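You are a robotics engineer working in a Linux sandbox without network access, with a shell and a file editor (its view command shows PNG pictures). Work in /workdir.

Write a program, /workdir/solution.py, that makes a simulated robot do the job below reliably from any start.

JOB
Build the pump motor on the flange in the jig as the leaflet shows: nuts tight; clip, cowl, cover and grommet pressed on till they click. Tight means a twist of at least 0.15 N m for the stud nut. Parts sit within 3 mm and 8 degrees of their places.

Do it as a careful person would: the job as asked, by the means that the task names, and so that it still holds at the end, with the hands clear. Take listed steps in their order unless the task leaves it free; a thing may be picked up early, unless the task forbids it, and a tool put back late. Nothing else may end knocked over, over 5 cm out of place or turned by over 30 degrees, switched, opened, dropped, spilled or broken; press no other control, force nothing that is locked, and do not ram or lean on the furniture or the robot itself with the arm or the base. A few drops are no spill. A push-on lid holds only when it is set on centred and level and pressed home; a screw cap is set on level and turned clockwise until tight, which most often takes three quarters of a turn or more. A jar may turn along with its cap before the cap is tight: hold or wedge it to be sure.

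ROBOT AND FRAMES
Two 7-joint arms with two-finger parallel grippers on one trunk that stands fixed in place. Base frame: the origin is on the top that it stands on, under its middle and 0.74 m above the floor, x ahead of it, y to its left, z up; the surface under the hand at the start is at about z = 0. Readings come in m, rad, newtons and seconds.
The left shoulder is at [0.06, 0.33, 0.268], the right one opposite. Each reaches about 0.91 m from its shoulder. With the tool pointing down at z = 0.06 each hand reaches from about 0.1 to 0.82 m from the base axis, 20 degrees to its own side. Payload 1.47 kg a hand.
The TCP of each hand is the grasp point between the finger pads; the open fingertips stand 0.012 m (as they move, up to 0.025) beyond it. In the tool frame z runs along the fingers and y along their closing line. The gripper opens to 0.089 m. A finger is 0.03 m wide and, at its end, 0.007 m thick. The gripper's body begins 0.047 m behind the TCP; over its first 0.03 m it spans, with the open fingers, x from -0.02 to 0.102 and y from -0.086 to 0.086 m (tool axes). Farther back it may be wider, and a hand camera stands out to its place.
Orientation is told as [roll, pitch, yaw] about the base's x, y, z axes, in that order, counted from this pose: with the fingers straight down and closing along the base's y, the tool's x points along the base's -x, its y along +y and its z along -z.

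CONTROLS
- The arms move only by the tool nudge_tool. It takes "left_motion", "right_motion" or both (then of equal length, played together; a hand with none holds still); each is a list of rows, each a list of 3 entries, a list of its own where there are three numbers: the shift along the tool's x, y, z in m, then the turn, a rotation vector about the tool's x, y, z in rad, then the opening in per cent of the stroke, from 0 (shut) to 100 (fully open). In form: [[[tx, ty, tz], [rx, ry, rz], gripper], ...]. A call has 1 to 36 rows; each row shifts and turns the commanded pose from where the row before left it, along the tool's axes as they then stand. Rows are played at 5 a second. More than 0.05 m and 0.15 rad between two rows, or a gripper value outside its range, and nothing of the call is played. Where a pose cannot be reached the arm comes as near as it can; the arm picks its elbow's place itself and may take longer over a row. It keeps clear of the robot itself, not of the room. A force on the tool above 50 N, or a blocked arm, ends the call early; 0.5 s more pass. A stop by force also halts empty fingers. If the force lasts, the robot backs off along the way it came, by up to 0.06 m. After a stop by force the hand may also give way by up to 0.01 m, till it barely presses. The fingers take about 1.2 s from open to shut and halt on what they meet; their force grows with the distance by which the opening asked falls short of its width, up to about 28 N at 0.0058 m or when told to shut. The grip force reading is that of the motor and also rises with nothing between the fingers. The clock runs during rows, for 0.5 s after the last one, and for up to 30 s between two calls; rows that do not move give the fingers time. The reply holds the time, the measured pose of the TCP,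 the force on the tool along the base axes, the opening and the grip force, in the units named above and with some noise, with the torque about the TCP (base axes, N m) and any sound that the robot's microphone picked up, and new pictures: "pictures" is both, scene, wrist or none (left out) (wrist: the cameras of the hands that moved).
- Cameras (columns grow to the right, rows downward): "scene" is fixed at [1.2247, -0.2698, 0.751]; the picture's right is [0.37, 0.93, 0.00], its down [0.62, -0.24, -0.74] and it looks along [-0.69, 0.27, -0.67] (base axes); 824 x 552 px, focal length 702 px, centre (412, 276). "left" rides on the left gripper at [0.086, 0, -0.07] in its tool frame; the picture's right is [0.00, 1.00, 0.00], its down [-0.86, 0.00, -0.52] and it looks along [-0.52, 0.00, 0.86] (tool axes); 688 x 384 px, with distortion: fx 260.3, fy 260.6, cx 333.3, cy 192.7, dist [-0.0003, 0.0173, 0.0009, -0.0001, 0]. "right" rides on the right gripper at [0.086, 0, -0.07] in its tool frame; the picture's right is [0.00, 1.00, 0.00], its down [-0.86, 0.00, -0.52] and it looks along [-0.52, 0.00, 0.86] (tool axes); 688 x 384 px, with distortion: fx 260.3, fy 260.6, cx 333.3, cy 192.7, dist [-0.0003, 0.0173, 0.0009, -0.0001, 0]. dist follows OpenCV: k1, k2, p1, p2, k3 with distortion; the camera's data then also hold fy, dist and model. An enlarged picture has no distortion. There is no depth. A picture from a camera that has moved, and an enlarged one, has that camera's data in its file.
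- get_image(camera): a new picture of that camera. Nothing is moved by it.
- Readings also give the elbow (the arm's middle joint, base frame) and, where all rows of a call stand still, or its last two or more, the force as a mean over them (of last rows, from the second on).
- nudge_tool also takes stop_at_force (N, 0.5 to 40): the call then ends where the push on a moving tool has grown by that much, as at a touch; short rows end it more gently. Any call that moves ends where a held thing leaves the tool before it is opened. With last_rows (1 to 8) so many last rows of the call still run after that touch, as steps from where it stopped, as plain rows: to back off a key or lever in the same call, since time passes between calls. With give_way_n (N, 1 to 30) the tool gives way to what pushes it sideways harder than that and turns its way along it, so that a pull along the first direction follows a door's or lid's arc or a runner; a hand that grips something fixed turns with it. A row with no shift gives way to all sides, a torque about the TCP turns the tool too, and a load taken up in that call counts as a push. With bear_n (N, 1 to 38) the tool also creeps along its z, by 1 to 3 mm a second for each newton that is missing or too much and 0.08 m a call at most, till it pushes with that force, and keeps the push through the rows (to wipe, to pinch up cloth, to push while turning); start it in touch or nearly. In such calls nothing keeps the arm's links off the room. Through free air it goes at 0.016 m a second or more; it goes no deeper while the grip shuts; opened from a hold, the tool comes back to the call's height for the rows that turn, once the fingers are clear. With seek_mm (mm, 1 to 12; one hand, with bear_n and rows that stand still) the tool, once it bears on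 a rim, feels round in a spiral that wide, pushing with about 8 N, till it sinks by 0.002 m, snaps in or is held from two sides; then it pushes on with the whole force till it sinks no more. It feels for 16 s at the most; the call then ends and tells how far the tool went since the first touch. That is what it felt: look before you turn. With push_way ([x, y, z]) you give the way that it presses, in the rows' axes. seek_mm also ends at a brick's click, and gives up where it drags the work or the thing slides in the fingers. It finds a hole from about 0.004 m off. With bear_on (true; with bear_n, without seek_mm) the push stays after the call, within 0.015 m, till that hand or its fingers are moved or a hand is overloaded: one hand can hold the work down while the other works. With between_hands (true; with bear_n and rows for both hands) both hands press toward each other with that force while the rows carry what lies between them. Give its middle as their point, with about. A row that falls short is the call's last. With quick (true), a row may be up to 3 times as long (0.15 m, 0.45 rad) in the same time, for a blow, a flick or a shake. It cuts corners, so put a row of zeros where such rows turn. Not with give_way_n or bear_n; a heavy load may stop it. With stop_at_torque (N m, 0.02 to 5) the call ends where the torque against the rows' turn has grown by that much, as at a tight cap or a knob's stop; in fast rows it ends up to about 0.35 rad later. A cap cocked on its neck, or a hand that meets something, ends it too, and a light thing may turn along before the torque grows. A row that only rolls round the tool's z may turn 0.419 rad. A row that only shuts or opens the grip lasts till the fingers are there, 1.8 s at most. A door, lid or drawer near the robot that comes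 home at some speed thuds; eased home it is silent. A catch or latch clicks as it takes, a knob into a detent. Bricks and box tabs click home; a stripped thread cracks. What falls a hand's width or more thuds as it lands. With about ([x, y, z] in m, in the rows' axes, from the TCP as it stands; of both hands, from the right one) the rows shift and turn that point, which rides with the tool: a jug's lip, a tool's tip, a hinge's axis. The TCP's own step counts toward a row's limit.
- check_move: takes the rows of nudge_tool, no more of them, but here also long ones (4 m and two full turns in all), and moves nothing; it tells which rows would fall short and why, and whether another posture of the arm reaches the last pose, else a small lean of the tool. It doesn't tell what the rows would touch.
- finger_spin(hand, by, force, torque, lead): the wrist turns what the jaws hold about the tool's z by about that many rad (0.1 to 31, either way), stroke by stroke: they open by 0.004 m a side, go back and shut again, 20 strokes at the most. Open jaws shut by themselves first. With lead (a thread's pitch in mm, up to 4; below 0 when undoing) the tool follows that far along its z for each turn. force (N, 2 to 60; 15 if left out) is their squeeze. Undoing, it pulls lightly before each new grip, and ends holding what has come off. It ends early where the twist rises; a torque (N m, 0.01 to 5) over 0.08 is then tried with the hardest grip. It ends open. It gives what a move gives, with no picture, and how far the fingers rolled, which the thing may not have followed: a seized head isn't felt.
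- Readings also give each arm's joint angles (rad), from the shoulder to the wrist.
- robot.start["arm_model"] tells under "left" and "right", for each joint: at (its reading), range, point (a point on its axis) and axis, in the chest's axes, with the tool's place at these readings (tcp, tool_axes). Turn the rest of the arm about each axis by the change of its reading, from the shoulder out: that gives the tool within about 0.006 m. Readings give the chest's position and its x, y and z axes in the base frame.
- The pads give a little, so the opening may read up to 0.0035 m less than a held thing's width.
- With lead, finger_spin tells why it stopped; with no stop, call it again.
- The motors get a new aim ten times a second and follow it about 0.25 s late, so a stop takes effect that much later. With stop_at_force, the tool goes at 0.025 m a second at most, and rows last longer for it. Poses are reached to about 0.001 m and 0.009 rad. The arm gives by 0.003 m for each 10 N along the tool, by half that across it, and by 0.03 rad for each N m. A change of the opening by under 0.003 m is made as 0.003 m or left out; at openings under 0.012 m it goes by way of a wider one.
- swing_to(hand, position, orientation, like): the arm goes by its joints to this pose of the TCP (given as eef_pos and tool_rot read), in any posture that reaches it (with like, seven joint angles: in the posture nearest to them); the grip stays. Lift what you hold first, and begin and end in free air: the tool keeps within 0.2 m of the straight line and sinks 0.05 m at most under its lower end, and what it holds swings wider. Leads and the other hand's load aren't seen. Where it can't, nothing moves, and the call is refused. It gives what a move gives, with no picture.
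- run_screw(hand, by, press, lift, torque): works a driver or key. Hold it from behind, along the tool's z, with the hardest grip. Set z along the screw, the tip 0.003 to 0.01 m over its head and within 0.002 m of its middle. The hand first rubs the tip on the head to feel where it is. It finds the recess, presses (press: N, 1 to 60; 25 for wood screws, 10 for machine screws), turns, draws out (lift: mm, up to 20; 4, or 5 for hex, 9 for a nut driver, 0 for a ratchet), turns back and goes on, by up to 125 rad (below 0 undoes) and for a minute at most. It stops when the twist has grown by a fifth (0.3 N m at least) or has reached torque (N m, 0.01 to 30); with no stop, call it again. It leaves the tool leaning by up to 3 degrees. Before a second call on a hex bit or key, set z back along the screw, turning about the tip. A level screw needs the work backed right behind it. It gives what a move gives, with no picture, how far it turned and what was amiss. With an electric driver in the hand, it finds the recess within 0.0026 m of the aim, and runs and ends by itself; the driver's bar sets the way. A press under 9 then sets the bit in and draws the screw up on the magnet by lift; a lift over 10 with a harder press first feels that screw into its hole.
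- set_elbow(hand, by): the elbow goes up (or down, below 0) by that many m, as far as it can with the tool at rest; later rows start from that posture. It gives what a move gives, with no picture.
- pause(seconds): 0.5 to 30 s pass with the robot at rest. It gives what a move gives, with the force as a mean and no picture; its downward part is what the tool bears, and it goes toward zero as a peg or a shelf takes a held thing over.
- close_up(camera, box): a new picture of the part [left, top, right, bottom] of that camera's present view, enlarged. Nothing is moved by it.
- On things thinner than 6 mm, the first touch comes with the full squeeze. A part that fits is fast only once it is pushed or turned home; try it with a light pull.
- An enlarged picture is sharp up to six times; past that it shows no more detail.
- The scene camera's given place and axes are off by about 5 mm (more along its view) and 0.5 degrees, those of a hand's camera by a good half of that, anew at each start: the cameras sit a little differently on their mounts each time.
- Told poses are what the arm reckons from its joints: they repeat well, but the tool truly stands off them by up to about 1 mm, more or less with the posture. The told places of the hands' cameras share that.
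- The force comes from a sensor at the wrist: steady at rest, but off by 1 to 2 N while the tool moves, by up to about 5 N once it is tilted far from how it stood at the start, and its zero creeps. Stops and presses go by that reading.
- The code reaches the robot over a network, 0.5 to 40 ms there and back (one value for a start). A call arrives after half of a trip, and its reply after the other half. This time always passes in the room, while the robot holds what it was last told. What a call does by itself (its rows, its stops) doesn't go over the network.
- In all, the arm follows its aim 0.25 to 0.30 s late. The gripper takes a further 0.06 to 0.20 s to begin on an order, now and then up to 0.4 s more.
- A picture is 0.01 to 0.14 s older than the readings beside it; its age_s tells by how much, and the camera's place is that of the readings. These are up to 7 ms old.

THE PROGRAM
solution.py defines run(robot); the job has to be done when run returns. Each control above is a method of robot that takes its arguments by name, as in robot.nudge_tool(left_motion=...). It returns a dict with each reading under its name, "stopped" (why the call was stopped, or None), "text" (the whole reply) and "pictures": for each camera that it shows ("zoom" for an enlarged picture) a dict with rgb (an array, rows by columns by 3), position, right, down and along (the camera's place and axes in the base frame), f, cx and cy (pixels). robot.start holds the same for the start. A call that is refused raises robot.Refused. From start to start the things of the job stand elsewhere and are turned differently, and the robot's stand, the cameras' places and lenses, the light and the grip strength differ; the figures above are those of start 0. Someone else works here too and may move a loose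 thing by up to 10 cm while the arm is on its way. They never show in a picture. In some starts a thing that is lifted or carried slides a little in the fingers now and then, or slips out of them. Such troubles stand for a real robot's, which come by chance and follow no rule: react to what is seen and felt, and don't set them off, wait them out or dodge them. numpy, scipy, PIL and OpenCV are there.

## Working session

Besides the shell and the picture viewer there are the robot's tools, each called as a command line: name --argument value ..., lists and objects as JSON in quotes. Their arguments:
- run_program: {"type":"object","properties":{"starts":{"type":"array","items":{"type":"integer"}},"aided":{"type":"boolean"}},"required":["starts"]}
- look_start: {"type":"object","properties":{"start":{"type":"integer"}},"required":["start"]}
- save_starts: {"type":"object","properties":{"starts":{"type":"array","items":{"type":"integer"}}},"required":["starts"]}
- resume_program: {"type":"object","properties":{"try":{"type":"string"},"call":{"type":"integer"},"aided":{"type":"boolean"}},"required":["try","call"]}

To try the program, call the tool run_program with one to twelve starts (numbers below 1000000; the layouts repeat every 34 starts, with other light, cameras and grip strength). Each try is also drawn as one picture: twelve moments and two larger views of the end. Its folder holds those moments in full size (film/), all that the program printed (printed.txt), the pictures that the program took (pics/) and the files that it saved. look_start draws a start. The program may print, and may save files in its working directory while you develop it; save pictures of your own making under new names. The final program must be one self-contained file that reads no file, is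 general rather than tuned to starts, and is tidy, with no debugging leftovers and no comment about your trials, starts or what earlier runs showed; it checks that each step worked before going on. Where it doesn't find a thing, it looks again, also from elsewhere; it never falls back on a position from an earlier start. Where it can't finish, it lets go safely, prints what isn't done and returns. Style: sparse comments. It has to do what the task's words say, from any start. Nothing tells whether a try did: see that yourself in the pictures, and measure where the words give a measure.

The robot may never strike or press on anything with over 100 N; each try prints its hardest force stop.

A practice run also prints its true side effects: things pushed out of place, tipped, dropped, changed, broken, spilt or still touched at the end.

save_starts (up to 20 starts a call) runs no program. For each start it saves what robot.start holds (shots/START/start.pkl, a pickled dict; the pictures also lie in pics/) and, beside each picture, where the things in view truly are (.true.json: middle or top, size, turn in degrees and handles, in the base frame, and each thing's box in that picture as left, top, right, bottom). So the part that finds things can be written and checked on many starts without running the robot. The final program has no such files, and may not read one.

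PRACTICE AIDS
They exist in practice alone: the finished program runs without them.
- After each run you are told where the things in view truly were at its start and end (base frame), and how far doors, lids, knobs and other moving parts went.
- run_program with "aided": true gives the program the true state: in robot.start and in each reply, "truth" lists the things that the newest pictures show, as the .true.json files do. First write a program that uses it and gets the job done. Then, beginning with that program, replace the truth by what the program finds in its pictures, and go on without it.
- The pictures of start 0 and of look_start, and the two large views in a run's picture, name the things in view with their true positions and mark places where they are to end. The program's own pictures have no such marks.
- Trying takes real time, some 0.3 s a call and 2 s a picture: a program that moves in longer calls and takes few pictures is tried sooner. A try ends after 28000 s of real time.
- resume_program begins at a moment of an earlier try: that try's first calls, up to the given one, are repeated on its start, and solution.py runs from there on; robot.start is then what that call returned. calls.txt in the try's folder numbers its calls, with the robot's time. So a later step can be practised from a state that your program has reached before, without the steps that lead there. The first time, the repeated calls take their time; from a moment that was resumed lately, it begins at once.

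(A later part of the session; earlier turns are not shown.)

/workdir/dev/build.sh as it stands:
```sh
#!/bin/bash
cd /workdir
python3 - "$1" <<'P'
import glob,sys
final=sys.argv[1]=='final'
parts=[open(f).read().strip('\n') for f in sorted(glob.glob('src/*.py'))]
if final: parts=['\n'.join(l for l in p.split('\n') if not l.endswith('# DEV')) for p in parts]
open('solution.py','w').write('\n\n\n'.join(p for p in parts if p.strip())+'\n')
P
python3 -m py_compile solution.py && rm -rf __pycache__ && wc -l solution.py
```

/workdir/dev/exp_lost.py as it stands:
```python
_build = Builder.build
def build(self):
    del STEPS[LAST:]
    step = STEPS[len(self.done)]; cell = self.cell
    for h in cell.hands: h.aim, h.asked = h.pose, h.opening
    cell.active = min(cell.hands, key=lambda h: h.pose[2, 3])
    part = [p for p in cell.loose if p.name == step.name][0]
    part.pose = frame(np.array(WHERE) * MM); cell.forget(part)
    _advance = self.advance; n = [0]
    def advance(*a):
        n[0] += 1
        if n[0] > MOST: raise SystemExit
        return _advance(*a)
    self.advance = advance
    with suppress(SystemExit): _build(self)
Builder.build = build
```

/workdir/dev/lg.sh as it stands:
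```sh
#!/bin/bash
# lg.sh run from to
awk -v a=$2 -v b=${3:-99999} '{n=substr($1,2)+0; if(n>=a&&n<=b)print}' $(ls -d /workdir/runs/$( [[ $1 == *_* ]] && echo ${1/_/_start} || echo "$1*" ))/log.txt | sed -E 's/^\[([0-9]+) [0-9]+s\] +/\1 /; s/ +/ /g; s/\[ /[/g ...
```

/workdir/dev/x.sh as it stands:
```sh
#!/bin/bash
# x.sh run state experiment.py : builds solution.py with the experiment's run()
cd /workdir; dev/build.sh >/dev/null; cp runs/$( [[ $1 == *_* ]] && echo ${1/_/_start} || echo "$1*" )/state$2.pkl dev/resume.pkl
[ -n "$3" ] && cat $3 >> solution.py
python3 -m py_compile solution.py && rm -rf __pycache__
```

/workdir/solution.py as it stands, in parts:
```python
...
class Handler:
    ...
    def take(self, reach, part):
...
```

```bash
cd /workdir && grep "examine\|TROUBLE\|STATE" runs/039_start41/log.txt | tr -s ' ' | cut -c1-150 | tail -17 | head -9; echo; grep "examine\|TROUBLE\|STATE\|set down" runs/039_start52/log.txt | tr -s ' ' | cut -c1-150 | tail -28 | head -5; W=130 dev/lg.sh 039_41 430 470 | grep -v "^[0-9]* [lr] t.*w 88" | head -30; sed -n 468,471p runs/039_start52/calls.txt
```

```text
[380 739s] examine rotor [243.86 -54.02 18. ] score 0.48 [242.24 -57.08 16.54] lean 90.0 bottom 0.54
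[437 843s] STATE 3 call 437 t 651.1
[458 872s] TROUBLE the bearing slipped out of the right hand
[465 898s] examine bearing [500.7 50.54 110.5 ] score 0.69 [500.44 49.83 143.9 ] lean 16.58 bottom 136.37
[479 926s] TROUBLE the bearing is stuck
[494 949s] TROUBLE the bearing is stuck
[509 967s] TROUBLE the bearing is stuck
[524 984s] TROUBLE the bearing is stuck
[540 1003s] TROUBLE the bearing is stuck

[469 1588s] STATE 9 call 469 t 928.1
[484 1605s] set down nut [566.68 195.77 29.29] lean 131.78 
[502 1637s] examine nut [588.39 205.34 7.73] score 0.65 [588.19 205.8 7.32] lean 179.61 bottom 0.25
[515 1655s] set down nut [584.91 195.68 27.65] lean 131.78 
[532 1690s] examine nut [571.58 201.36 11.58] score 0.67 [562.28 206.32 7.75] lean 179.64 bottom 0.68
430 r t 642.9 p [501.1 50.7 188.1] err [0. 0. 0.09] a [0. 0. 0.] F [0.3 -0.5 0.2] w 0.0/22N T [0.07 0.04 0.]
431 r t 644.1 p [500.6 50.3 301.2] err [-0.09 -0.23 -0.41] a [0.2 -0.1 -0.2] F [-0.1 -0.7 0.] w 0.0/22N T [0.08 0. 0.]
432 r t 646.0 p [501.7 50.3 176.2] err [0.43 -0.34 0.64] a [0.2 -0. -0.1] F [0.5 -0.6 0.4] w 0.0/21N T [0.09 0.08 0.]
433 r t 648.0 p [501.7 50.5 168.6] err [0.43 -0.14 8.38] a [0.2 -0. -0.1] F [-0.2 -0.7 0.8] w 0.0/22N T [0.07 -0.07 0.01] TOUCH7
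434 r t 648.8 p [501.2 50.5 168.6] err [0.92 0.87 5.06] a [0.3 -0.3 -0.] F [0.4 -0.9 6.5] w 0.0/22N T [0.07 -0.04 -0.01]
435 r t 649.6 p [501.5 50.4 168.6] err [1.27 1.23 6.73] a [0.4 -0.4 -0.] F [0. -0.2 9.] w 0.0/22N T [0.04 -0.03 0.01]
436 r t 650.3 p [501.4 50.4 168.6] err [1.36 0.82 6.61] a [0.4 -0.4 -0.] F [0.3 -1.1 9.2] w 0.0/22N T [0.03 -0.03 0.01]
436 pressed rotor 12.38 -> 12.38 of 12 force 8.8 []
437 r t 651.1 p [501.1 50.8 168.5] err [-0.3 0.4 -0.1] a [0. -0. -0.] F [-0.1 -0.4 0.9] w 0.0/22N T [0.08 -0.05 0.01]
437 STATE 3 call 437 t 651.1
438 r t 652.1 p [500.9 50.7 185.7] err [-0.5 0.3 -0.66] a [0. -0. -0.] F [-0.3 -0.3 0.] w 0.0/22N T [0.03 -0.05 0.01]
438 take bearing right tilt 0.0 26 12.93 0.06
439 r t 655.1 p [382.7 -211.9 139.7] err [-0.39 -0.61 -0.23] a [-0. 0. -0.3] F [-0.1 -0.5 0.3] w 0.0/22N T [0.07 -0.01 0.01]
440 r t 656.1 p [383.1 -211.8 89.6] err [0. -0.52 -0.37] a [-0.1 0.2 -0.3] F [0.1 -0.7 0.4] w 0.0/22N T [0.09 0.02 0.01]
441 r t 657.4 p [383.1 -211.8 89.5] err [0. -0.52 -0.47] a [-0.1 0.1 0.2] F [-0.2 -0.5 0.3] w 38.1/0N T [0.05 -0.03 0.01]
442 confirm bearing 0.62 [384. -209.88 0.27] moved [0.88 1.39 0.31] -0.0
443 r t 658.6 p [383.8 -209.5 40.1] err [-0.2 0.38 -0.21] a [0.2 0.1 -0.] F [-0.5 -0.7 -0.2] w 38.1/0N T [0.09 -0.07 0.01]
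444 confirm bearing 0.64 [383.29 -210.18 0.27] moved [-0.71 -0.29 0.] -0.0
445 r t 659.6 p [383.8 -209.7 40.4] err [0.51 0.48 0.09] a [0.2 -0. -0.] F [-0.1 -0.5 0.4] w 38.1/0N T [0.07 -0.03 0.01]
446 r t 660.6 p [382.7 -209.5 28.7] err [-0.59 0.68 0.62] a [0.2 -0. -0.] F [-0.1 -0.8 0.4] w 38.1/0N T [0.11 0. 0.]
447 r t 662.0 p [382.6 -209.5 28.6] err [-0.69 0.68 0.52] a [0.2 -0. -0.] F [-0.3 -0.8 0.2] w 25.6/27N T [0.1 -0.01 0.01]
448 held bearing 0.94 0 [-0.15 0.48 -0.05] [-0. -0. 0.]
449 r t 663.6 p [382.5 -210. 41.] err [-0.79 0.18 0.92] a [0.2 -0. -0.] F [-0.3 -0.6 -0.1] w 25.6/28N T [0.07 -0.04 0.]
450 r t 664.4 p [382.5 -210. 47.9] err [-0.79 0.18 -0.18] a [0.2 -0. -0.] F [-0.4 -0.5 -0.5] w 25.6/29N T [0.06 -0.03 0.]
451 held bearing 0.92 0 [-0.07 -0.09 -0.62] [-0.05 -0.19 -0.]
451 slide 1.17 swing 0.27
452 r t 665.7 p [381.9 -210.2 92.3] err [-1.39 -0.02 0.41] a [0.2 -0. -0.] F [0.2 -0.3 -0.1] w 25.6/28N T [0.04 0.03 0.01]
452 insert bearing camera 179.98 merit 4.38
453 r t 667.4 p [442.6 -76.5 92.] err [-0.05 0.36 -0.3] a [-0. 0. -0.1] F [0.2 -0.6 0.] w 25.6/28N T [0.07 0.03 0.01]
454 r t 670.6 p [499.9 50.1 193.1] err [0.27 -0.32 -0.57] a [0.1 -0.1 -0.2] F [-0.1 -0.3 0.1] w 25.6/28N T [0.03 -0.02 0.]
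468 928.1 s finger_spin
469 928.1 s close_up
470 929.2 s nudge_tool
471 933.1 s swing_to
```

```bash
cd /workdir && dev/x.sh 039_41 03; (echo "LAST, WHERE, MOST = 5, (500,50,150), 6"; cat dev/exp_lost.py) >> solution.py
```

```text
(no output)
```

resume_program --try "039_start41" --call 654 --aided true

```text
start 41: the program ran to its end; ended at 1062 s after 124 calls; force stops 0; side effects: none; picture: runs/043_start41/film.png
truly, at the start (base frame, m): motor bearing middle [0.564, -0.097, 0.004], turned -50.0 degrees; motor stator middle [0.266, 0.114, 0.03], turned 147.0 degrees; motor rotor middle [0.33, 0.002, 0.066], turned 148.0 degrees; motor bearing middle [0.383, -0.21, 0.004], turned -131.0 degrees; bearing spacer middle [0.397, -0.11, 0.004], turned -79.0 degrees; rear shield middle [0.712, 0.169, 0.01], turned 29.0 degrees; dust seal middle [0.116, -0.022, 0.004], turned -141.0 degrees; motor fan middle [0.722, -0.054, 0.006], turned -158.0 degrees; motor capacitor middle [0.285, -0.12, 0.019], turned -18.0 degrees; connector block middle [0.408, -0.017, 0.018], turned 117.0 degrees; stud nut middle [0.37, -0.063, 0.007], turned -165.0 degrees; stud nut middle [0.587, 0.081, 0.007], turned 82.0 degrees; stud nut middle [0.611, 0.135, 0.007], turned -120.0 degrees; fan clip middle [0.617, -0.143, 0.006], turned -176.0 degrees; motor cowl middle [0.847, 0.274, 0.023], turned -176.0 degrees; box cover middle [0.852, -0.072, 0.013], turned 130.0 degrees
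truly, at the end (base frame, m): motor bearing middle [0.5, 0.05, 0.046], turned -20.0 degrees; motor stator middle [0.501, 0.031, 0.072], turned 0.0 degrees; motor rotor middle [0.501, 0.05, 0.078], turned 128.0 degrees; motor bearing middle [0.5, 0.05, 0.1], turned -154.0 degrees; bearing spacer middle [0.5, 0.05, 0.108], turned -80.0 degrees; rear shield middle [0.712, 0.169, 0.01], turned 29.0 degrees; dust seal middle [0.116, -0.022, 0.004], turned -141.0 degrees; motor fan middle [0.722, -0.054, 0.006], turned -158.0 degrees; motor capacitor middle [0.285, -0.12, 0.019], turned -18.0 degrees; connector block middle [0.408, -0.017, 0.018], turned 117.0 degrees; stud nut middle [0.37, -0.063, 0.007], turned -165.0 degrees; stud nut middle [0.587, 0.081, 0.007], turned 82.0 degrees; stud nut middle [0.611, 0.135, 0.007], turned -120.0 degrees; fan clip middle [0.617, -0.143, 0.006], turned -176.0 degrees; motor cowl middle [0.847, 0.274, 0.023], turned -176.0 degrees; box cover middle [0.852, -0.072, 0.013], turned 130.0 degrees
[445 890s] examine bearing [500.7   50.54 110.5 ] score 0.64 [501.27  49.37 143.19] lean 15.89 bottom 135.79
[445 891s] shift bearing left tilt 10.1 26 4.0
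[463 923s] set down bearing [326.44  27.11  26.99] lean 0.0 
[467 929s] TROUBLE the bearing slipped out of the left hand
[479 949s] examine bearing [325.85  24.33   3.88] score 0.62 [326.91  24.7    4.16] lean 0.54 bottom 0.04
[522 1007s]   pressed bearing 138.19 -> 96.29 of 96 force 9.0 []
[556 1053s]   pressed spacer 104.48 -> 104.18 of 104 force 8.3 []
The pump motor is built.
[561 1063s] END 1062.4
```

```bash
cd /workdir && W=200 dev/lg.sh 043_41 448 468 | grep -v "w 88"; dev/x.sh 039_52 09; (echo "LAST, WHERE, MOST = 10, (575,203,0), 6"; cat dev/exp_lost.py) >> solution.py
```

```text
448 confirm bearing 0.45 [501.09 50.27 139.47] moved [0.03 -0.18 0.12] 0.0
449 l t 934.1 p [503.1 45.2 187.9] err [-0.3 -0.78 0.62] a [-0.1 0.1 -0.] F [-0.2 1.1 1.4] w 37.6/0N T [-0.19 -0.03 0.]
450 confirm bearing 0.49 [501.05 50.39 139.44] moved [-0.03 0.12 -0.02] -0.0
451 l t 935.3 p [503.5 45.8 186.9] err [0.16 -0.24 -0.4] a [0.2 -0.1 0.] F [-0.8 0.6 1.7] w 37.6/0N T [-0.13 -0.13 -0.02]
452 l t 936.7 p [503.2 46. 164.] err [-0.14 -0.04 -0.76] a [0.2 -0.1 0.] F [-0.6 0.4 1.4] w 37.6/0N T [-0.1 -0.11 -0.02]
453 l t 938.1 p [503.3 46. 165.1] err [-0.04 -0.04 0.34] a [0.2 -0.1 0.] F [-1.2 0.2 1.3] w 25.9/28N T [-0.08 -0.2 -0.04]
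454 held bearing 0.91 0 [0.03 0.06 -0.08] [0.01 -0.03 -0.]
455 l t 939.0 p [503.2 46. 165.1] err [-0.1 0. 0.] a [0. 0. -0.] F [-1. 0.2 1.4] w 25.9/28N T [-0.08 -0.17 -0.04]
456 l t 939.9 p [502.7 46.5 169.1] err [-0.6 0.5 -1.] a [0. 0. -0.] F [-0.4 0.4 -2.1] w 25.9/28N T [-0.11 -0.07 -0.02]
457 l t 940.9 p [503.5 45.7 165.1] err [0.2 -0.3 0.] a [0. 0. 0.] F [-0.7 0. -1.9] w 25.9/27N T [-0.06 -0.14 -0.03]
458 l t 942.1 p [503. 51.2 166.4] err [0.86 -0.74 1.14] a [0.2 -0.5 -0.] F [-0.5 0.5 1.1] w 25.9/28N T [-0.04 -0.05 0.]
459 l t 943.1 p [502.9 51.2 170.8] err [0.76 -0.74 0.54] a [0.2 -0.5 -0.] F [-0.4 0.4 1.1] w 25.9/28N T [-0.05 -0.05 0.]
460 l t 944.0 p [502.8 51.3 175.8] err [0.66 -0.64 0.54] a [0.2 -0.5 -0.] F [-0.3 0.4 1.] w 25.9/28N T [-0.04 -0.05 -0.01]
461 l t 945.0 p [502.8 51.2 181.1] err [0.66 -0.74 0.84] a [0.3 -0.4 -0.] F [-0.5 0.5 0.8] w 25.9/28N T [-0.06 -0.06 -0.01]
462 l t 946.0 p [502.5 51. 186.7] err [0.36 -0.94 1.44] a [0.2 -0.5 -0.] F [-0.6 0.3 1.2] w 25.9/27N T [-0.02 -0.09 0.]
463 held bearing 0.92 0 [0.36 0.42 0.4] [0.12 -0.07 -0.01]
463 slide 0.91 swing 0.35
463 set down bearing [326.44 27.11 26.99] lean 0.0 
464 l t 947.1 p [502.2 51.1 236.8] err [-0.26 0.07 -0.06] a [-0. -0. 0.] F [0.2 0. 0.6] w 25.9/28N T [0.01 0.05 -0.02]
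465 l t 949.4 p [326.7 26.6 93.] err [0.26 -0.51 0.01] a [0. -0.1 -0.1] F [-0.3 0.4 1.1] w 25.9/28N T [-0.05 -0.05 0.]
466 l t 950.4 p [327.5 26.7 53.5] err [1.06 -0.41 4.51] a [0. -0.1 -0.1] F [-0.3 -0.4 1.6] w 0.0/17N T [0.07 -0.06 -0.01] stopped in row 3 (left hand): the held thing left the tool
467 l t 952.6 p [326.4 27.4 53.] err [-1.1 0.7 -0.5] a [0. 0. 0.] F [-0.6 0.1 1.5] w 30.1/0N T [0. -0.1 0.]
467 TROUBLE the bearing slipped out of the left hand
468 l t 953.8 p [326.3 27.4 90.] err [-1.2 0.7 -0.52] a [0.1 -0. -0.] F [-0.6 0.1 0.7] w 30.1/0N T [-0.01 -0.08 -0.01]
```

resume_program --try "039_start52" --call 872 --aided true

```text
start 52: the program ran to its end; ended at 1953 s after 165 calls; force stops 0; side effects: none; picture: runs/044_start52/film.png
truly, at the start (base frame, m): motor bearing middle [0.616, -0.134, 0.004], turned -23.0 degrees; motor stator middle [0.271, 0.076, 0.03], turned 4.0 degrees; motor rotor middle [0.536, 0.201, 0.066], turned -138.0 degrees; motor bearing middle [0.39, 0.11, 0.004], turned 98.0 degrees; bearing spacer middle [0.367, 0.194, 0.004], turned -28.0 degrees; rear shield middle [0.735, 0.259, 0.01], turned -170.0 degrees; dust seal middle [0.472, -0.111, 0.004], turned 99.0 degrees; motor fan middle [0.875, 0.085, 0.006], turned 71.0 degrees; motor capacitor middle [0.185, 0.036, 0.019], turned 7.0 degrees; connector block middle [0.513, 0.14, 0.018], turned 32.0 degrees; stud nut middle [0.41, -0.094, 0.007], turned 117.0 degrees; stud nut middle [0.304, -0.068, 0.007], turned 105.0 degrees; stud nut middle [0.606, 0.069, 0.007], turned -147.0 degrees; fan clip middle [0.464, -0.054, 0.006], turned -41.0 degrees; motor cowl middle [0.696, 0.026, 0.023], turned 70.0 degrees; box cover middle [0.683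, -0.127, 0.013], turned -18.0 degrees
truly, at the end (base frame, m): motor bearing middle [0.5, 0.05, 0.1], turned -24.0 degrees; motor stator middle [0.5, 0.03, 0.072], turned 0.0 degrees; motor rotor middle [0.5, 0.05, 0.078], turned -168.0 degrees; motor bearing middle [0.5, 0.049, 0.046], turned 128.0 degrees; bearing spacer middle [0.5, 0.05, 0.108], turned 18.0 degrees; rear shield middle [0.5, 0.062, 0.106], turned 0.0 degrees; dust seal middle [0.472, -0.111, 0.004], turned 99.0 degrees; motor fan middle [0.875, 0.085, 0.006], turned 71.0 degrees; motor capacitor middle [0.185, 0.036, 0.019], turned 7.0 degrees; connector block middle [0.513, 0.14, 0.018], turned 32.0 degrees; stud nut middle [0.546, 0.05, 0.115], turned 86.0 degrees; stud nut middle [0.454, 0.05, 0.115], turned 79.0 degrees; stud nut middle [0.5, 0.096, 0.115], turned 167.0 degrees; fan clip middle [0.464, -0.054, 0.006], turned -41.0 degrees; motor cowl middle [0.696, 0.026, 0.023], turned 70.0 degrees; box cover middle [0.683, -0.127, 0.013], turned -18.0 degrees
[477 1921s] examine nut [562.93 197.66   8.  ] score 0.61 [562.94 195.83   7.6 ] lean 179.22 bottom 0.45
[477 1921s] shift nut left tilt 6.72 22.2 9
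[490 1942s] set down nut [582.   203.26  28.24] lean 131.78 
[507 1979s] examine nut [565.94 194.92   7.77] score 0.63 [561.13 193.21   7.71] lean 179.26 bottom 0.57
[507 1979s] shift nut left tilt 6.78 22.2 9
[520 2003s] set down nut [582.46 202.17  28.45] lean 131.78 
[537 2040s] examine nut [567.53 197.95  11.68] score 0.67 [559.28 194.87   7.08] lean 179.38 bottom -0.04
[537 2040s] shift nut right tilt 60.6 22.2 7
[552 2068s] set down nut [330.28  13.95  28.66] lean 89.99 
[569 2108s] examine nut [322.28  33.86  11.72] score 0.62 [324.04  30.7   10.8 ] lean 90.12 bottom -0.32
[569 2108s] shift nut right tilt 37.62 22.2 9
[582 2131s] set down nut [331.34  14.33  28.31] lean 13.5 
The pump motor is built.
[634 2578s] END 1952.8
```

```bash
cd /workdir && dev/build.sh && grep -n "rake\|outward\|come_to" solution.py; python3 -m pyflakes solution.py 2>&1 | head; df -h . | tail -1; du -sh runs
```

```text
2463 solution.py
1533:        outward = heading(self.jig.place - hand.arm.shoulder)
1534:        poses = [tool_pose(self.jig.place, outward + roll) @ frame((x, y, z - back))
python3.13: No module named pyflakes
/dev/vda        252G  5.2G   76G   7% /
3.6G	runs
```

run_program --starts '[70,73,74,75,77,82]'

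```text
start 70: the program ran to its end; ended at 1367 s after 785 calls; force stops 0; side effects: none; picture: runs/045_start70/film.png
truly, at the start (base frame, m): motor bearing middle [0.402, 0.093, 0.004], turned 90.0 degrees; motor stator middle [0.539, -0.085, 0.03], turned -94.0 degrees; motor rotor middle [0.208, -0.041, 0.066], turned 169.0 degrees; motor bearing middle [0.456, -0.043, 0.004], turned -76.0 degrees; bearing spacer middle [0.27, -0.146, 0.004], turned 95.0 degrees; rear shield middle [0.49, -0.309, 0.01], turned 162.0 degrees; dust seal middle [0.382, -0.057, 0.004], turned -114.0 degrees; motor fan middle [0.152, -0.154, 0.006], turned -88.0 degrees; motor capacitor middle [0.518, 0.073, 0.019], turned -15.0 degrees; connector block middle [0.499, 0.248, 0.018], turned -144.0 degrees; stud nut middle [0.302, 0.165, 0.007], turned -118.0 degrees; stud nut middle [0.235, -0.102, 0.007], turned 10.0 degrees; stud nut middle [0.316, -0.27, 0.007], turned 138.0 degrees; fan clip middle [0.215, -0.202, 0.006], turned 82.0 degrees; motor cowl middle [0.577, -0.441, 0.023], turned -136.0 degrees; box cover middle [0.378, -0.325, 0.013], turned -107.0 degrees
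truly, at the end (base frame, m): motor bearing middle [0.4, -0.15, 0.1], turned 32.0 degrees; motor stator middle [0.381, -0.15, 0.072], turned -90.0 degrees; motor bearing middle [0.4, -0.15, 0.046], turned -121.0 degrees; bearing spacer middle [0.4, -0.15, 0.108], turned 65.0 degrees; rear shield middle [0.413, -0.15, 0.106], turned -90.0 degrees; dust seal middle [0.4, -0.149, 0.12], turned -115.0 degrees; motor fan middle [0.4, -0.149, 0.13], turned -58.0 degrees; motor capacitor middle [0.345, -0.141, 0.082], turned -50.0 degrees; connector block middle [0.345, -0.162, 0.081], turned 90.0 degrees; stud nut middle [0.446, -0.149, 0.115], turned -132.0 degrees; stud nut middle [0.4, -0.103, 0.115], turned 30.0 degrees; stud nut middle [0.4, -0.195, 0.115], turned 111.0 degrees; motor cowl middle [0.4, -0.15, 0.131], turned -121.0 degrees; box cover middle [0.346, -0.15, 0.099], turned -89.0 degrees; cable grommet middle [0.346, -0.15, 0.114], turned -136.0 degrees; pump motor leaflet middle [0.726, -0.172, 0.133], turned -91.0 degrees
[77 107s] survey []
[110 152s]   pressed bearing 44.67 -> 42.07 of 42 force 29.0 []
[141 222s]   pressed stator 42.53 -> 38.53 of 42 force 9.6 []
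[142 225s] TROUBLE the stator is not home
[152 329s] examine stator [ 381.08 -150.14   82.31] score 0.57 [ 380.82 -150.44   72.38] lean 0.29 bottom 42.11
[159 360s]   pressed stator 42.53 -> 42.23 of 42 force 8.6 []
[198 427s]   pressed rotor 12.25 -> 12.15 of 12 force 7.6 []
[230 491s]   pressed bearing 96.34 -> 96.04 of 96 force 8.7 []
[263 552s]   pressed spacer 104.48 -> 104.38 of 104 force 8.6 []
[304 642s]   pressed shield 102.07 -> 96.57 of 96 force 36.1 []
[499 2015s]   felt seal 120.07
[499 2015s] TROUBLE the seal is not home
[507 2040s] examine seal [ 399.83 -149.66  129.94] score 0.63 [ 399.36 -149.4   123.56] lean 0.73 bottom 119.44
[516 2075s]   pressed seal 120.17 -> 116.67 of 116 force 22.3 []
[560 2180s]   pressed fan 125.04 -> 124.74 of 124 force 13.1 []
[596 2249s]   pressed clip 138.96 -> 137.16 of 136.7 force 28.7 ['snap']
[633 2330s]   pressed cowl 110.31 -> 108.81 of 108 force 16.7 ['snap']
[672 2523s]   pressed connector 62.36 -> 62.26 of 62.2 force 8.6 []
[707 2590s]   pressed capacitor 63.26 -> 63.06 of 63.3 force 9.8 []
[747 2769s]   pressed cover 87.42 -> 85.82 of 86 force 23.7 ['snap']
[782 2831s]   pressed grommet 107.54 -> 106.04 of 106 force 23.4 ['snap']
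The pump motor is built.
[785 2840s] END 1366.6

start 73: the program ran to its end; ended at 1437 s after 796 calls; force stops 0; side effects: none; picture: runs/045_start73/film.png
truly, at the start (base frame, m): motor bearing middle [0.54, 0.167, 0.004], turned 164.0 degrees; motor stator middle [0.831, -0.289, 0.03], turned 56.0 degrees; motor rotor middle [0.4, 0.071, 0.066], turned 9.0 degrees; motor bearing middle [0.616, -0.025, 0.004], turned 148.0 degrees; bearing spacer middle [0.693, -0.007, 0.004], turned 40.0 degrees; rear shield middle [0.349, -0.043, 0.01], turned 44.0 degrees; dust seal middle [0.785, -0.133, 0.004], turned 152.0 degrees; motor fan middle [0.144, -0.061, 0.006], turned -4.0 degrees; motor capacitor middle [0.8, 0.046, 0.019], turned 17.0 degrees; connector block middle [0.628, 0.078, 0.018], turned 144.0 degrees; stud nut middle [0.225, -0.062, 0.007], turned -8.0 degrees; stud nut middle [0.35, 0.161, 0.007], turned -3.0 degrees; stud nut middle [0.704, 0.087, 0.007], turned -15.0 degrees; fan clip middle [0.523, 0.09, 0.006], turned -6.0 degrees; motor cowl middle [0.552, -0.172, 0.023], turned -58.0 degrees; box cover middle [0.44, 0.237, 0.013], turned 65.0 degrees
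truly, at the end (base frame, m): motor bearing middle [0.5, -0.05, 0.1], turned -151.0 degrees; motor stator middle [0.5, -0.031, 0.072], turned 180.0 degrees; motor rotor middle [0.5, -0.05, 0.078], turned -6.0 degrees; motor bearing middle [0.5, -0.05, 0.046], turned 119.0 degrees; rear shield middle [0.5, -0.062, 0.106], turned 179.0 degrees; dust seal middle [0.5, -0.05, 0.12], turned -146.0 degrees; motor capacitor middle [0.509, 0.005, 0.082], turned -102.0 degrees; connector block middle [0.488, 0.006, 0.081], turned 0.0 degrees; stud nut middle [0.499, -0.096, 0.115], turned 58.0 degrees; stud nut middle [0.546, -0.05, 0.115], turned -70.0 degrees; stud nut middle [0.454, -0.05, 0.115], turned 30.0 degrees; fan clip middle [0.5, -0.05, 0.143], turned -36.0 degrees; motor cowl middle [0.5, -0.05, 0.131], turned -88.0 degrees; box cover middle [0.5, 0.005, 0.099], turned 0.0 degrees; cable grommet middle [0.5, 0.005, 0.114], turned 40.0 degrees; pump motor leaflet middle [0.481, -0.341, 0.133], turned -176.0 degrees
[65 97s] survey []
[103 149s]   pressed bearing 44.94 -> 42.54 of 42 force 35.7 []
[105 158s] shift stator right tilt 44.69 45 16
[110 169s] TROUBLE the stator is not where it was
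[124 286s] examine stator [ 830.95 -200.07   38.2 ] score 0.64 [ 829.23 -219.58   30.02] lean 0.62 bottom -0.54
[138 330s] TROUBLE the stator cannot be put in as it is held
[138 330s] set down stator [244.04  74.47  43.61] lean 0.0 
[161 440s] examine stator [217.69  84.8   34.05] score 0.63 [218.58  87.77  29.97] lean 0.17 bottom -0.12
[192 528s]   pressed stator 41.72 -> 37.82 of 42 force 5.5 []
[193 531s] TROUBLE the stator is not home
[203 615s] examine stator [499.27 -31.9   82.73] score 0.62 [500.2  -31.65  72.14] lean 0.39 bottom 41.8
[210 648s]   pressed stator 42.02 -> 41.62 of 42 force 9.0 []
[244 709s]   pressed rotor 12.1 -> 12.0 of 12 force 9.0 []
[278 776s]   pressed bearing 96.39 -> 96.39 of 96 force 9.1 []
[311 839s]   pressed spacer 104.47 -> 104.37 of 104 force 8.9 []
[354 960s]   pressed shield 101.32 -> 94.32 of 96 force 31.9 []
[548 2276s]   pressed seal 139.34 -> 116.04 of 116 force 21.8 []
[583 2338s]   pressed fan 123.87 -> 123.67 of 124 force 9.0 []
[619 2401s]   pressed clip 137.44 -> 135.74 of 136.7 force 30.4 ['snap']
[653 2469s]   pressed cowl 108.18 -> 106.48 of 108 force 29.0 ['snap']
[686 2539s]   pressed connector 61.41 -> 61.41 of 62.2 force 9.7 []
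[723 2622s]   pressed capacitor 63.26 -> 63.06 of 63.3 force 8.3 []
[755 2685s]   pressed cover 87.41 -> 86.01 of 86 force 17.0 ['snap']
[793 2766s]   pressed grommet 107.3 -> 106.0 of 106 force 17.4 ['snap']
The pump motor is built.
[796 2776s] END 1437.2

start 74: the program ran to its end; ended at 1395 s after 820 calls; force stops 0; side effects: none; picture: runs/045_start74/film.png
truly, at the start (base frame, m): motor bearing middle [0.127, 0.018, 0.004], turned -93.0 degrees; motor stator middle [0.268, 0.042, 0.03], turned -114.0 degrees; motor rotor middle [0.05, 0.156, 0.066], turned 108.0 degrees; motor bearing middle [0.525, -0.041, 0.004], turned -172.0 degrees; bearing spacer middle [0.577, 0.17, 0.004], turned -41.0 degrees; rear shield middle [0.445, 0.156, 0.011], turned 142.0 degrees; dust seal middle [0.547, -0.086, 0.004], turned 145.0 degrees; motor fan middle [0.444, -0.219, 0.006], turned -99.0 degrees; motor capacitor middle [0.292, -0.068, 0.019], turned -160.0 degrees; connector block middle [0.408, 0.059, 0.018], turned 65.0 degrees; stud nut middle [0.669, 0.044, 0.007], turned -63.0 degrees; stud nut middle [0.307, 0.169, 0.007], turned 147.0 degrees; stud nut middle [0.658, -0.109, 0.007], turned -26.0 degrees; fan clip middle [0.856, 0.259, 0.006], turned -16.0 degrees; motor cowl middle [0.868, -0.03, 0.023], turned 172.0 degrees; box cover middle [0.676, 0.181, 0.013], turned 122.0 degrees
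truly, at the end (base frame, m): motor stator middle [0.5, 0.031, 0.072], turned 0.0 degrees; motor bearing middle [0.5, 0.05, 0.046], turned -128.0 degrees; bearing spacer middle [0.499, 0.05, 0.108], turned -86.0 degrees; rear shield middle [0.499, 0.062, 0.106], turned 0.0 degrees; dust seal middle [0.499, 0.05, 0.12], turned 142.0 degrees; motor fan middle [0.499, 0.05, 0.13], turned -113.0 degrees; motor capacitor middle [0.491, -0.004, 0.082], turned 141.0 degrees; connector block middle [0.512, -0.005, 0.081], turned 180.0 degrees; stud nut middle [0.545, 0.05, 0.116], turned 48.0 degrees; stud nut middle [0.499, 0.096, 0.115], turned -72.0 degrees; stud nut middle [0.453, 0.05, 0.114], turned 154.0 degrees; fan clip middle [0.499, 0.05, 0.143], turned -16.0 degrees; motor cowl middle [0.499, 0.05, 0.131], turned 142.0 degrees; box cover middle [0.5, -0.005, 0.099], turned -180.0 degrees; cable grommet middle [0.5, -0.005, 0.114], turned 122.0 degrees; pump motor leaflet middle [0.562, 0.379, 0.133], turned 0.0 degrees
[70 106s] survey []
[110 162s]   pressed bearing 44.9 -> 42.0 of 42 force 29.9 []
[141 231s]   pressed stator 41.58 -> 42.38 of 42 force 9.8 []
[159 255s] TROUBLE the rotor slipped out of the right hand
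[170 297s] examine rotor [ 38.06 179.49  18.  ] score 0.42 [ 50.67 156.19  65.89] lean 0.23 bottom -0.13
[202 368s]   pressed rotor 12.71 -> 12.61 of 12 force 8.7 []
[256 455s]   pressed bearing 140.27 -> 96.67 of 96 force 27.7 []
[289 518s]   pressed spacer 104.75 -> 104.55 of 104 force 8.9 []
[321 596s]   pressed shield 96.69 -> 96.59 of 96 force 10.0 []
[513 2062s]   felt seal 121.13
[513 2062s] TROUBLE the seal is not home
[521 2086s] examine seal [499.9   50.45 129.98] score 0.56 [499.52  50.14 123.93] lean 0.76 bottom 119.8
[534 2144s]   pressed seal 120.83 -> 117.13 of 116 force 42.5 []
[573 2253s]   pressed fan 126.19 -> 125.39 of 124 force 42.4 []
[609 2335s]   pressed clip 137.85 -> 136.25 of 136.7 force 22.6 ['snap']
[611 2347s] shift cowl right tilt 44.69 60 20
[626 2367s] set down cowl [ 521.78 -149.56   45.19] lean 0.0 
[668 2455s]   pressed cowl 110.44 -> 108.44 of 108 force 30.0 ['snap']
[708 2640s]   pressed connector 62.84 -> 62.64 of 62.2 force 7.9 []
[741 2701s]   pressed capacitor 63.86 -> 63.56 of 63.3 force 9.9 []
[779 2813s]   pressed cover 86.13 -> 85.93 of 86 force 8.3 ['snap']
[817 2892s]   pressed grommet 107.46 -> 105.76 of 106 force 24.2 ['snap']
The pump motor is built.
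[820 2903s] END 1394.7

start 75: the program ran to its end; ended at 1286 s after 747 calls; force stops 0; side effects: none; picture: runs/045_start75/film.png
truly, at the start (base frame, m): motor bearing middle [0.564, -0.097, 0.004], turned -50.0 degrees; motor stator middle [0.266, 0.114, 0.03], turned 147.0 degrees; motor rotor middle [0.33, 0.002, 0.066], turned 148.0 degrees; motor bearing middle [0.383, -0.21, 0.004], turned -131.0 degrees; bearing spacer middle [0.397, -0.11, 0.004], turned -79.0 degrees; rear shield middle [0.712, 0.169, 0.01], turned 29.0 degrees; dust seal middle [0.116, -0.022, 0.004], turned -141.0 degrees; motor fan middle [0.722, -0.054, 0.006], turned -158.0 degrees; motor capacitor middle [0.285, -0.12, 0.019], turned -18.0 degrees; connector block middle [0.408, -0.017, 0.018], turned 117.0 degrees; stud nut middle [0.37, -0.063, 0.007], turned -165.0 degrees; stud nut middle [0.587, 0.081, 0.007], turned 82.0 degrees; stud nut middle [0.611, 0.135, 0.007], turned -120.0 degrees; fan clip middle [0.617, -0.143, 0.006], turned -176.0 degrees; motor cowl middle [0.847, 0.274, 0.023], turned -176.0 degrees; box cover middle [0.852, -0.072, 0.013], turned 130.0 degrees
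truly, at the end (base frame, m): motor bearing middle [0.5, 0.05, 0.046], turned -63.0 degrees; motor stator middle [0.501, 0.031, 0.072], turned 0.0 degrees; motor rotor middle [0.5, 0.05, 0.078], turned 178.0 degrees; motor bearing middle [0.5, 0.05, 0.1], turned -117.0 degrees; bearing spacer middle [0.501, 0.05, 0.108], turned -95.0 degrees; rear shield middle [0.5, 0.062, 0.106], turned 1.0 degrees; motor fan middle [0.5, 0.05, 0.13], turned -173.0 degrees; motor capacitor middle [0.492, -0.004, 0.082], turned -10.0 degrees; connector block middle [0.513, -0.004, 0.081], turned -180.0 degrees; stud nut middle [0.5, 0.096, 0.115], turned 168.0 degrees; stud nut middle [0.546, 0.05, 0.115], turned 146.0 degrees; stud nut middle [0.454, 0.05, 0.114], turned 50.0 degrees; fan clip middle [0.5, 0.05, 0.143], turned -176.0 degrees; motor cowl middle [0.5, 0.05, 0.131], turned -161.0 degrees; box cover middle [0.501, -0.005, 0.099], turned -180.0 degrees; cable grommet middle [0.501, -0.005, 0.114], turned -56.0 degrees
[61 97s] survey []
[91 136s]   pressed bearing 41.99 -> 41.59 of 42 force 8.8 []
[124 213s]   pressed stator 41.88 -> 41.48 of 42 force 9.3 []
[162 282s]   pressed rotor 12.57 -> 12.27 of 12 force 7.4 []
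[211 367s]   pressed bearing 139.46 -> 95.76 of 96 force 27.2 []
[244 431s]   pressed spacer 103.78 -> 103.58 of 104 force 7.9 []
[277 502s]   pressed shield 95.55 -> 95.45 of 96 force 8.9 []
[467 1971s]   pressed seal 140.36 -> 115.76 of 116 force 23.1 []
[507 2066s]   pressed fan 123.65 -> 123.45 of 124 force 9.0 []
[540 2127s]   pressed clip 137.66 -> 136.06 of 136.7 force 16.5 ['snap']
[581 2226s]   pressed cowl 109.21 -> 107.61 of 108 force 28.3 ['snap']
[614 2294s]   pressed connector 61.28 -> 61.18 of 62.2 force 7.6 []
[647 2365s]   pressed capacitor 63.1 -> 62.9 of 63.3 force 7.7 []
[649 2374s] shift cover right tilt 44.69 51.2 5
[664 2392s] set down cover [ 524.71 -179.76   28.95] lean 0.0 
[710 2590s]   pressed cover 86.91 -> 85.51 of 86 force 29.4 ['snap']
[744 2663s]   pressed grommet 106.7 -> 105.2 of 106 force 24.1 ['snap']
The pump motor is built.
[747 2674s] END 1285.7

start 77: the program ran to its end; ended at 1325 s after 788 calls; force stops 2, the hardest at 52 N; side effects: none; picture: runs/045_start77/film.png
truly, at the start (base frame, m): motor bearing middle [0.361, 0.095, 0.004], turned -37.0 degrees; motor stator middle [0.2, 0.212, 0.03], turned 9.0 degrees; motor rotor middle [0.352, -0.127, 0.066], turned 173.0 degrees; motor bearing middle [0.591, -0.02, 0.004], turned 102.0 degrees; bearing spacer middle [0.292, 0.18, 0.004], turned -82.0 degrees; rear shield middle [0.661, 0.151, 0.01], turned -168.0 degrees; dust seal middle [0.457, -0.066, 0.004], turned -67.0 degrees; motor fan middle [0.891, 0.098, 0.006], turned 38.0 degrees; motor capacitor middle [0.367, -0.063, 0.019], turned -20.0 degrees; connector block middle [0.232, -0.04, 0.018], turned 161.0 degrees; stud nut middle [0.464, -0.218, 0.007], turned -174.0 degrees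; stud nut middle [0.397, -0.203, 0.007], turned 102.0 degrees; stud nut middle [0.45, 0.166, 0.007], turned 162.0 degrees; fan clip middle [0.464, -0.17, 0.006], turned -134.0 degrees; motor cowl middle [0.692, 0.021, 0.023], turned -134.0 degrees; box cover middle [0.751, -0.149, 0.013], turned -1.0 degrees
truly, at the end (base frame, m): motor bearing middle [0.501, 0.05, 0.1], turned -34.0 degrees; motor stator middle [0.501, 0.03, 0.072], turned 0.0 degrees; motor rotor middle [0.501, 0.05, 0.078], turned -123.0 degrees; motor bearing middle [0.501, 0.05, 0.046], turned 72.0 degrees; bearing spacer middle [0.501, 0.05, 0.108], turned -124.0 degrees; rear shield middle [0.501, 0.062, 0.106], turned 0.0 degrees; dust seal middle [0.501, 0.05, 0.12], turned -49.0 degrees; motor fan middle [0.501, 0.05, 0.13], turned 9.0 degrees; motor capacitor middle [0.492, -0.006, 0.082], turned -12.0 degrees; stud nut middle [0.455, 0.049, 0.115], turned 93.0 degrees; stud nut middle [0.501, 0.095, 0.115], turned 88.0 degrees; stud nut middle [0.547, 0.049, 0.115], turned 156.0 degrees; fan clip middle [0.501, 0.05, 0.143], turned -135.0 degrees; motor cowl middle [0.501, 0.05, 0.131], turned -134.0 degrees; box cover middle [0.501, -0.005, 0.099], turned 0.0 degrees; cable grommet middle [0.501, -0.005, 0.114], turned -177.0 degrees
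[73 108s] survey []
[112 162s]   pressed bearing 46.48 -> 43.88 of 42 force 43.7 []
[150 263s]   pressed stator 43.32 -> 43.12 of 42 force 14.1 []
[185 336s]   pressed rotor 12.69 -> 12.29 of 12 force 8.9 []
[237 428s]   pressed bearing 140.35 -> 96.45 of 96 force 33.3 []
[271 493s]   pressed spacer 104.25 -> 104.05 of 104 force 9.2 []
[324 688s]   pressed shield 97.71 -> 97.61 of 96 force 35.6 []
[509 2348s]   pressed seal 134.5 -> 117.0 of 116 force 25.3 []
[511 2359s] shift fan left tilt 44.69 48.5 1.8
[525 2374s] set down fan [645.2  176.46  28.3 ] lean 0.0 
[563 2437s]   pressed fan 125.23 -> 124.73 of 124 force 19.0 []
[598 2508s]   pressed clip 138.91 -> 137.21 of 136.7 force 28.2 ['snap']
[631 2576s]   pressed cowl 110.34 -> 108.44 of 108 force 23.1 ['snap']
[665 2650s]   pressed connector 62.35 -> 62.25 of 62.2 force 7.9 []
[715 2785s]   pressed capacitor 64.92 -> 64.22 of 63.3 force 38.7 []
[749 2851s]   pressed cover 87.39 -> 86.09 of 86 force 17.9 ['snap']
[785 2925s]   pressed grommet 107.91 -> 106.51 of 106 force 17.9 ['snap']
The pump motor is built.
[788 2934s] END 1325.4

start 82: the program ran to its end; ended at 1390 s after 834 calls; force stops 0; side effects: none; picture: runs/045_start82/film.png
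truly, at the start (base frame, m): motor bearing middle [0.51, -0.317, 0.004], turned -14.0 degrees; motor stator middle [0.337, 0.117, 0.03], turned -29.0 degrees; motor rotor middle [0.083, 0.023, 0.066], turned 53.0 degrees; motor bearing middle [0.341, 0.298, 0.004], turned 173.0 degrees; bearing spacer middle [0.259, -0.116, 0.004], turned 93.0 degrees; rear shield middle [0.586, -0.202, 0.01], turned 19.0 degrees; dust seal middle [0.144, 0.016, 0.004], turned 68.0 degrees; motor fan middle [0.763, -0.097, 0.006], turned -48.0 degrees; motor capacitor middle [0.462, 0.028, 0.019], turned 111.0 degrees; connector block middle [0.45, -0.042, 0.018], turned -154.0 degrees; stud nut middle [0.088, -0.165, 0.007], turned -127.0 degrees; stud nut middle [0.288, 0.0, 0.007], turned 98.0 degrees; stud nut middle [0.239, -0.052, 0.007], turned 102.0 degrees; fan clip middle [0.318, -0.178, 0.006], turned 32.0 degrees; motor cowl middle [0.369, -0.413, 0.023], turned -165.0 degrees; box cover middle [0.608, -0.412, 0.013], turned 19.0 degrees
truly, at the end (base frame, m): motor bearing middle [0.389, -0.106, 0.046], turned 61.0 degrees; motor stator middle [0.375, -0.119, 0.072], turned -45.0 degrees; motor bearing middle [0.389, -0.106, 0.1], turned -140.0 degrees; bearing spacer middle [0.389, -0.105, 0.108], turned 66.0 degrees; rear shield middle [0.397, -0.096, 0.106], turned -45.0 degrees; motor fan middle [0.388, -0.106, 0.13], turned 27.0 degrees; motor capacitor middle [0.344, -0.138, 0.082], turned -126.0 degrees; connector block middle [0.359, -0.153, 0.081], turned -45.0 degrees; stud nut middle [0.421, -0.073, 0.115], turned -54.0 degrees; stud nut middle [0.421, -0.138, 0.115], turned 42.0 degrees; stud nut middle [0.356, -0.073, 0.115], turned -46.0 degrees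; fan clip middle [0.389, -0.105, 0.143], turned 62.0 degrees; motor cowl middle [0.388, -0.105, 0.131], turned -149.0 degrees; box cover middle [0.35, -0.144, 0.099], turned 135.0 degrees; cable grommet middle [0.35, -0.144, 0.114], turned 118.0 degrees; pump motor leaflet middle [0.604, 0.144, 0.133], turned -45.0 degrees
[63 92s] survey []
[102 148s]   pressed bearing 44.8 -> 42.2 of 42 force 31.7 []
[104 156s] shift stator right tilt 0.0 62 49.5
[118 182s] set down stator [224.82 150.06  69.76] lean 0.0 
[130 201s] TROUBLE the stator is not where it was
[143 310s] examine stator [266.33  87.61  24.01] score 0.66 [269.11  89.8   29.68] lean 0.39 bottom -0.68
[175 397s]   pressed stator 42.06 -> 41.56 of 42 force 9.5 []
[177 407s] shift rotor right tilt 45.0 32.4 59
[192 431s] set down rotor [212.53 149.88  64.79] lean 0.0 
[236 508s]   pressed rotor 12.01 -> 12.01 of 12 force 7.9 []
[293 612s]   pressed bearing 139.89 -> 95.99 of 96 force 36.3 []
[326 677s]   pressed spacer 104.06 -> 103.86 of 104 force 7.4 []
[357 741s]   pressed shield 95.78 -> 95.78 of 96 force 8.5 []
[556 2146s]   pressed seal 138.7 -> 115.8 of 116 force 20.7 []
[609 2276s]   pressed fan 124.77 -> 124.57 of 124 force 8.0 []
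[643 2339s]   pressed clip 137.99 -> 136.29 of 136.7 force 17.1 ['snap']
[677 2407s]   pressed cowl 108.86 -> 107.36 of 108 force 29.9 ['snap']
[711 2502s]   pressed connector 61.9 -> 61.9 of 62.2 force 8.7 []
[745 2563s]   pressed capacitor 63.98 -> 63.68 of 63.3 force 10.5 []
[792 2706s]   pressed cover 87.53 -> 86.23 of 86 force 17.1 ['snap']
[831 2787s]   pressed grommet 108.28 -> 106.88 of 106 force 24.3 ['snap']
The pump motor is built.
[834 2797s] END 1390.1
```

```bash
cd /workdir; grep -n -i "above 50\|overload\|too high\|force limit\|exceed\|backed off\|backs off" runs/045_start77/log.txt | tr -s ' ' | cut -c1-330 | head; W=175 dev/lg.sh 045_77 96 114
```

```text
96 l t 74.2 p [499.9 50.2 73.3] err [-0.3 0.4 0.] a [-0.1 -0. -0.1] F [-1.4 1.2 1.1] w 26.0/28N T [-0.02 -0.09 -0.02]
96 lowered 0 [-0.38 0.17 45.22] release 43
97 l t 75.4 p [499.9 50.2 73.2] err [-0.3 0.4 -0.1] a [-0.2 0. -0.1] F [-0.8 0.3 0.] w 30.4/0N T [-0.05 -0.11 0.]
98 l t 76.3 p [499.9 50.1 85.9] err [-0.3 0.3 -0.08] a [-0.1 -0. -0.1] F [-0.2 0.1 0.3] w 30.4/0N T [-0.02 -0.03 0.]
99 l t 78.1 p [500.3 50.6 174.6] err [0.1 0.8 -0.16] a [-0.3 -0. -0.1] F [-0.1 -0.3 0.] w 30.4/0N T [0.05 -0.01 -0.01]
100 l t 79.7 p [500.8 50.7 174.8] err [0.6 0.9 0.04] a [-0.3 -0. -0.1] F [-0.6 0.2 0.3] w 0.0/23N T [-0.03 -0.09 0.]
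101 l t 80.4 p [500.5 49.6 177.5] err [0.21 -0.05 0.07] a [-0.2 0. 0.1] F [-0.2 0.2 0.1] w 0.0/23N T [-0.04 -0.04 0.]
102 l t 82.0 p [500.2 49.1 83.6] err [-0.09 -0.55 -0.24] a [-0. -0.2 -0.] F [-0.5 0. -0.2] w 0.0/23N T [-0.01 -0.07 0.01]
103 l t 83.4 p [500.5 49.5 78.6] err [0.21 -0.15 12.48] a [-0. -0.2 -0.] F [-0.8 0.5 0.7] w 0.0/23N T [-0.05 -0.07 0.] TOUCH5
104 l t 84.2 p [500.4 49.6 78.5] err [1.5 -1.12 4.4] a [-0.2 -0.2 0.] F [0. -1.3 5.7] w 0.0/22N T [-0.03 -0.03 0.02]
105 l t 84.9 p [500. 49.5 77.7] err [2.39 -1.38 7.68] a [-0.3 -0.5 0.1] F [0.6 0.4 10.] w 0.0/22N T [-0.06 -0.06 -0.01]
106 l t 85.7 p [500.1 49.5 75.9] err [3.09 -2.66 10.07] a [-0.4 -0.6 0.2] F [-1.2 0.3 15.4] w 0.0/22N T [0. -0.02 -0.01]
107 l t 86.4 p [500. 49.6 75.9] err [4.57 -3.62 14.63] a [-0.4 -0.7 0.2] F [-2.5 -0.1 22.5] w 0.0/22N T [0.09 0.07 0.04]
108 l t 87.2 p [500. 49.6 75.9] err [6.78 -4.26 19.41] a [-0.5 -0.9 0.1] F [-1.3 0.2 27.9] w 0.0/22N T [0.13 0.18 0.01]
109 l t 87.9 p [499.9 49.6 75.9] err [8.25 -5.2 23.97] a [-0.5 -1.1 0.1] F [-1.4 0.6 34.9] w 0.0/22N T [0.25 0.22 -0.01]
110 l t 88.7 p [499.8 49.6 75.9] err [9.66 -6.34 28.55] a [-0.6 -1.2 0.2] F [-2.4 1.1 41.3] w 0.0/22N T [0.32 0.31 -0.01]
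111 l t 89.4 p [499.7 49.7 76.] err [10.11 -6.72 29.51] a [-0.7 -1.5 0.3] F [-0.8 -0.1 41.5] w 0.0/22N T [0.34 0.28 0.01]
112 l t 90.2 p [499.7 49.6 76.] err [10.33 -6.78 29.75] a [-0.7 -1.5 0.3] F [-1.6 0.5 43.5] w 0.0/22N T [0.34 0.3 0.]
112 pressed bearing 46.48 -> 43.88 of 42 force 43.7 []
113 l t 91.7 p [499.1 49.6 75.7] err [-0.6 0. -0.3] a [-0. -0. 0.2] F [-0.4 0.8 1.1] w 0.0/23N T [-0.05 -0.07 0.]
113 STATE 1 call 113 t 91.7
114 l t 93.7 p [499.2 49.1 174.4] err [-0.5 -0.5 -0.16] a [-0. -0. 0.2] F [-0.3 0.2 0.2] w 0.0/23N T [-0.04 -0.03 -0.01]
114 take stator right tilt 0.0 45 18.9 0.14
```

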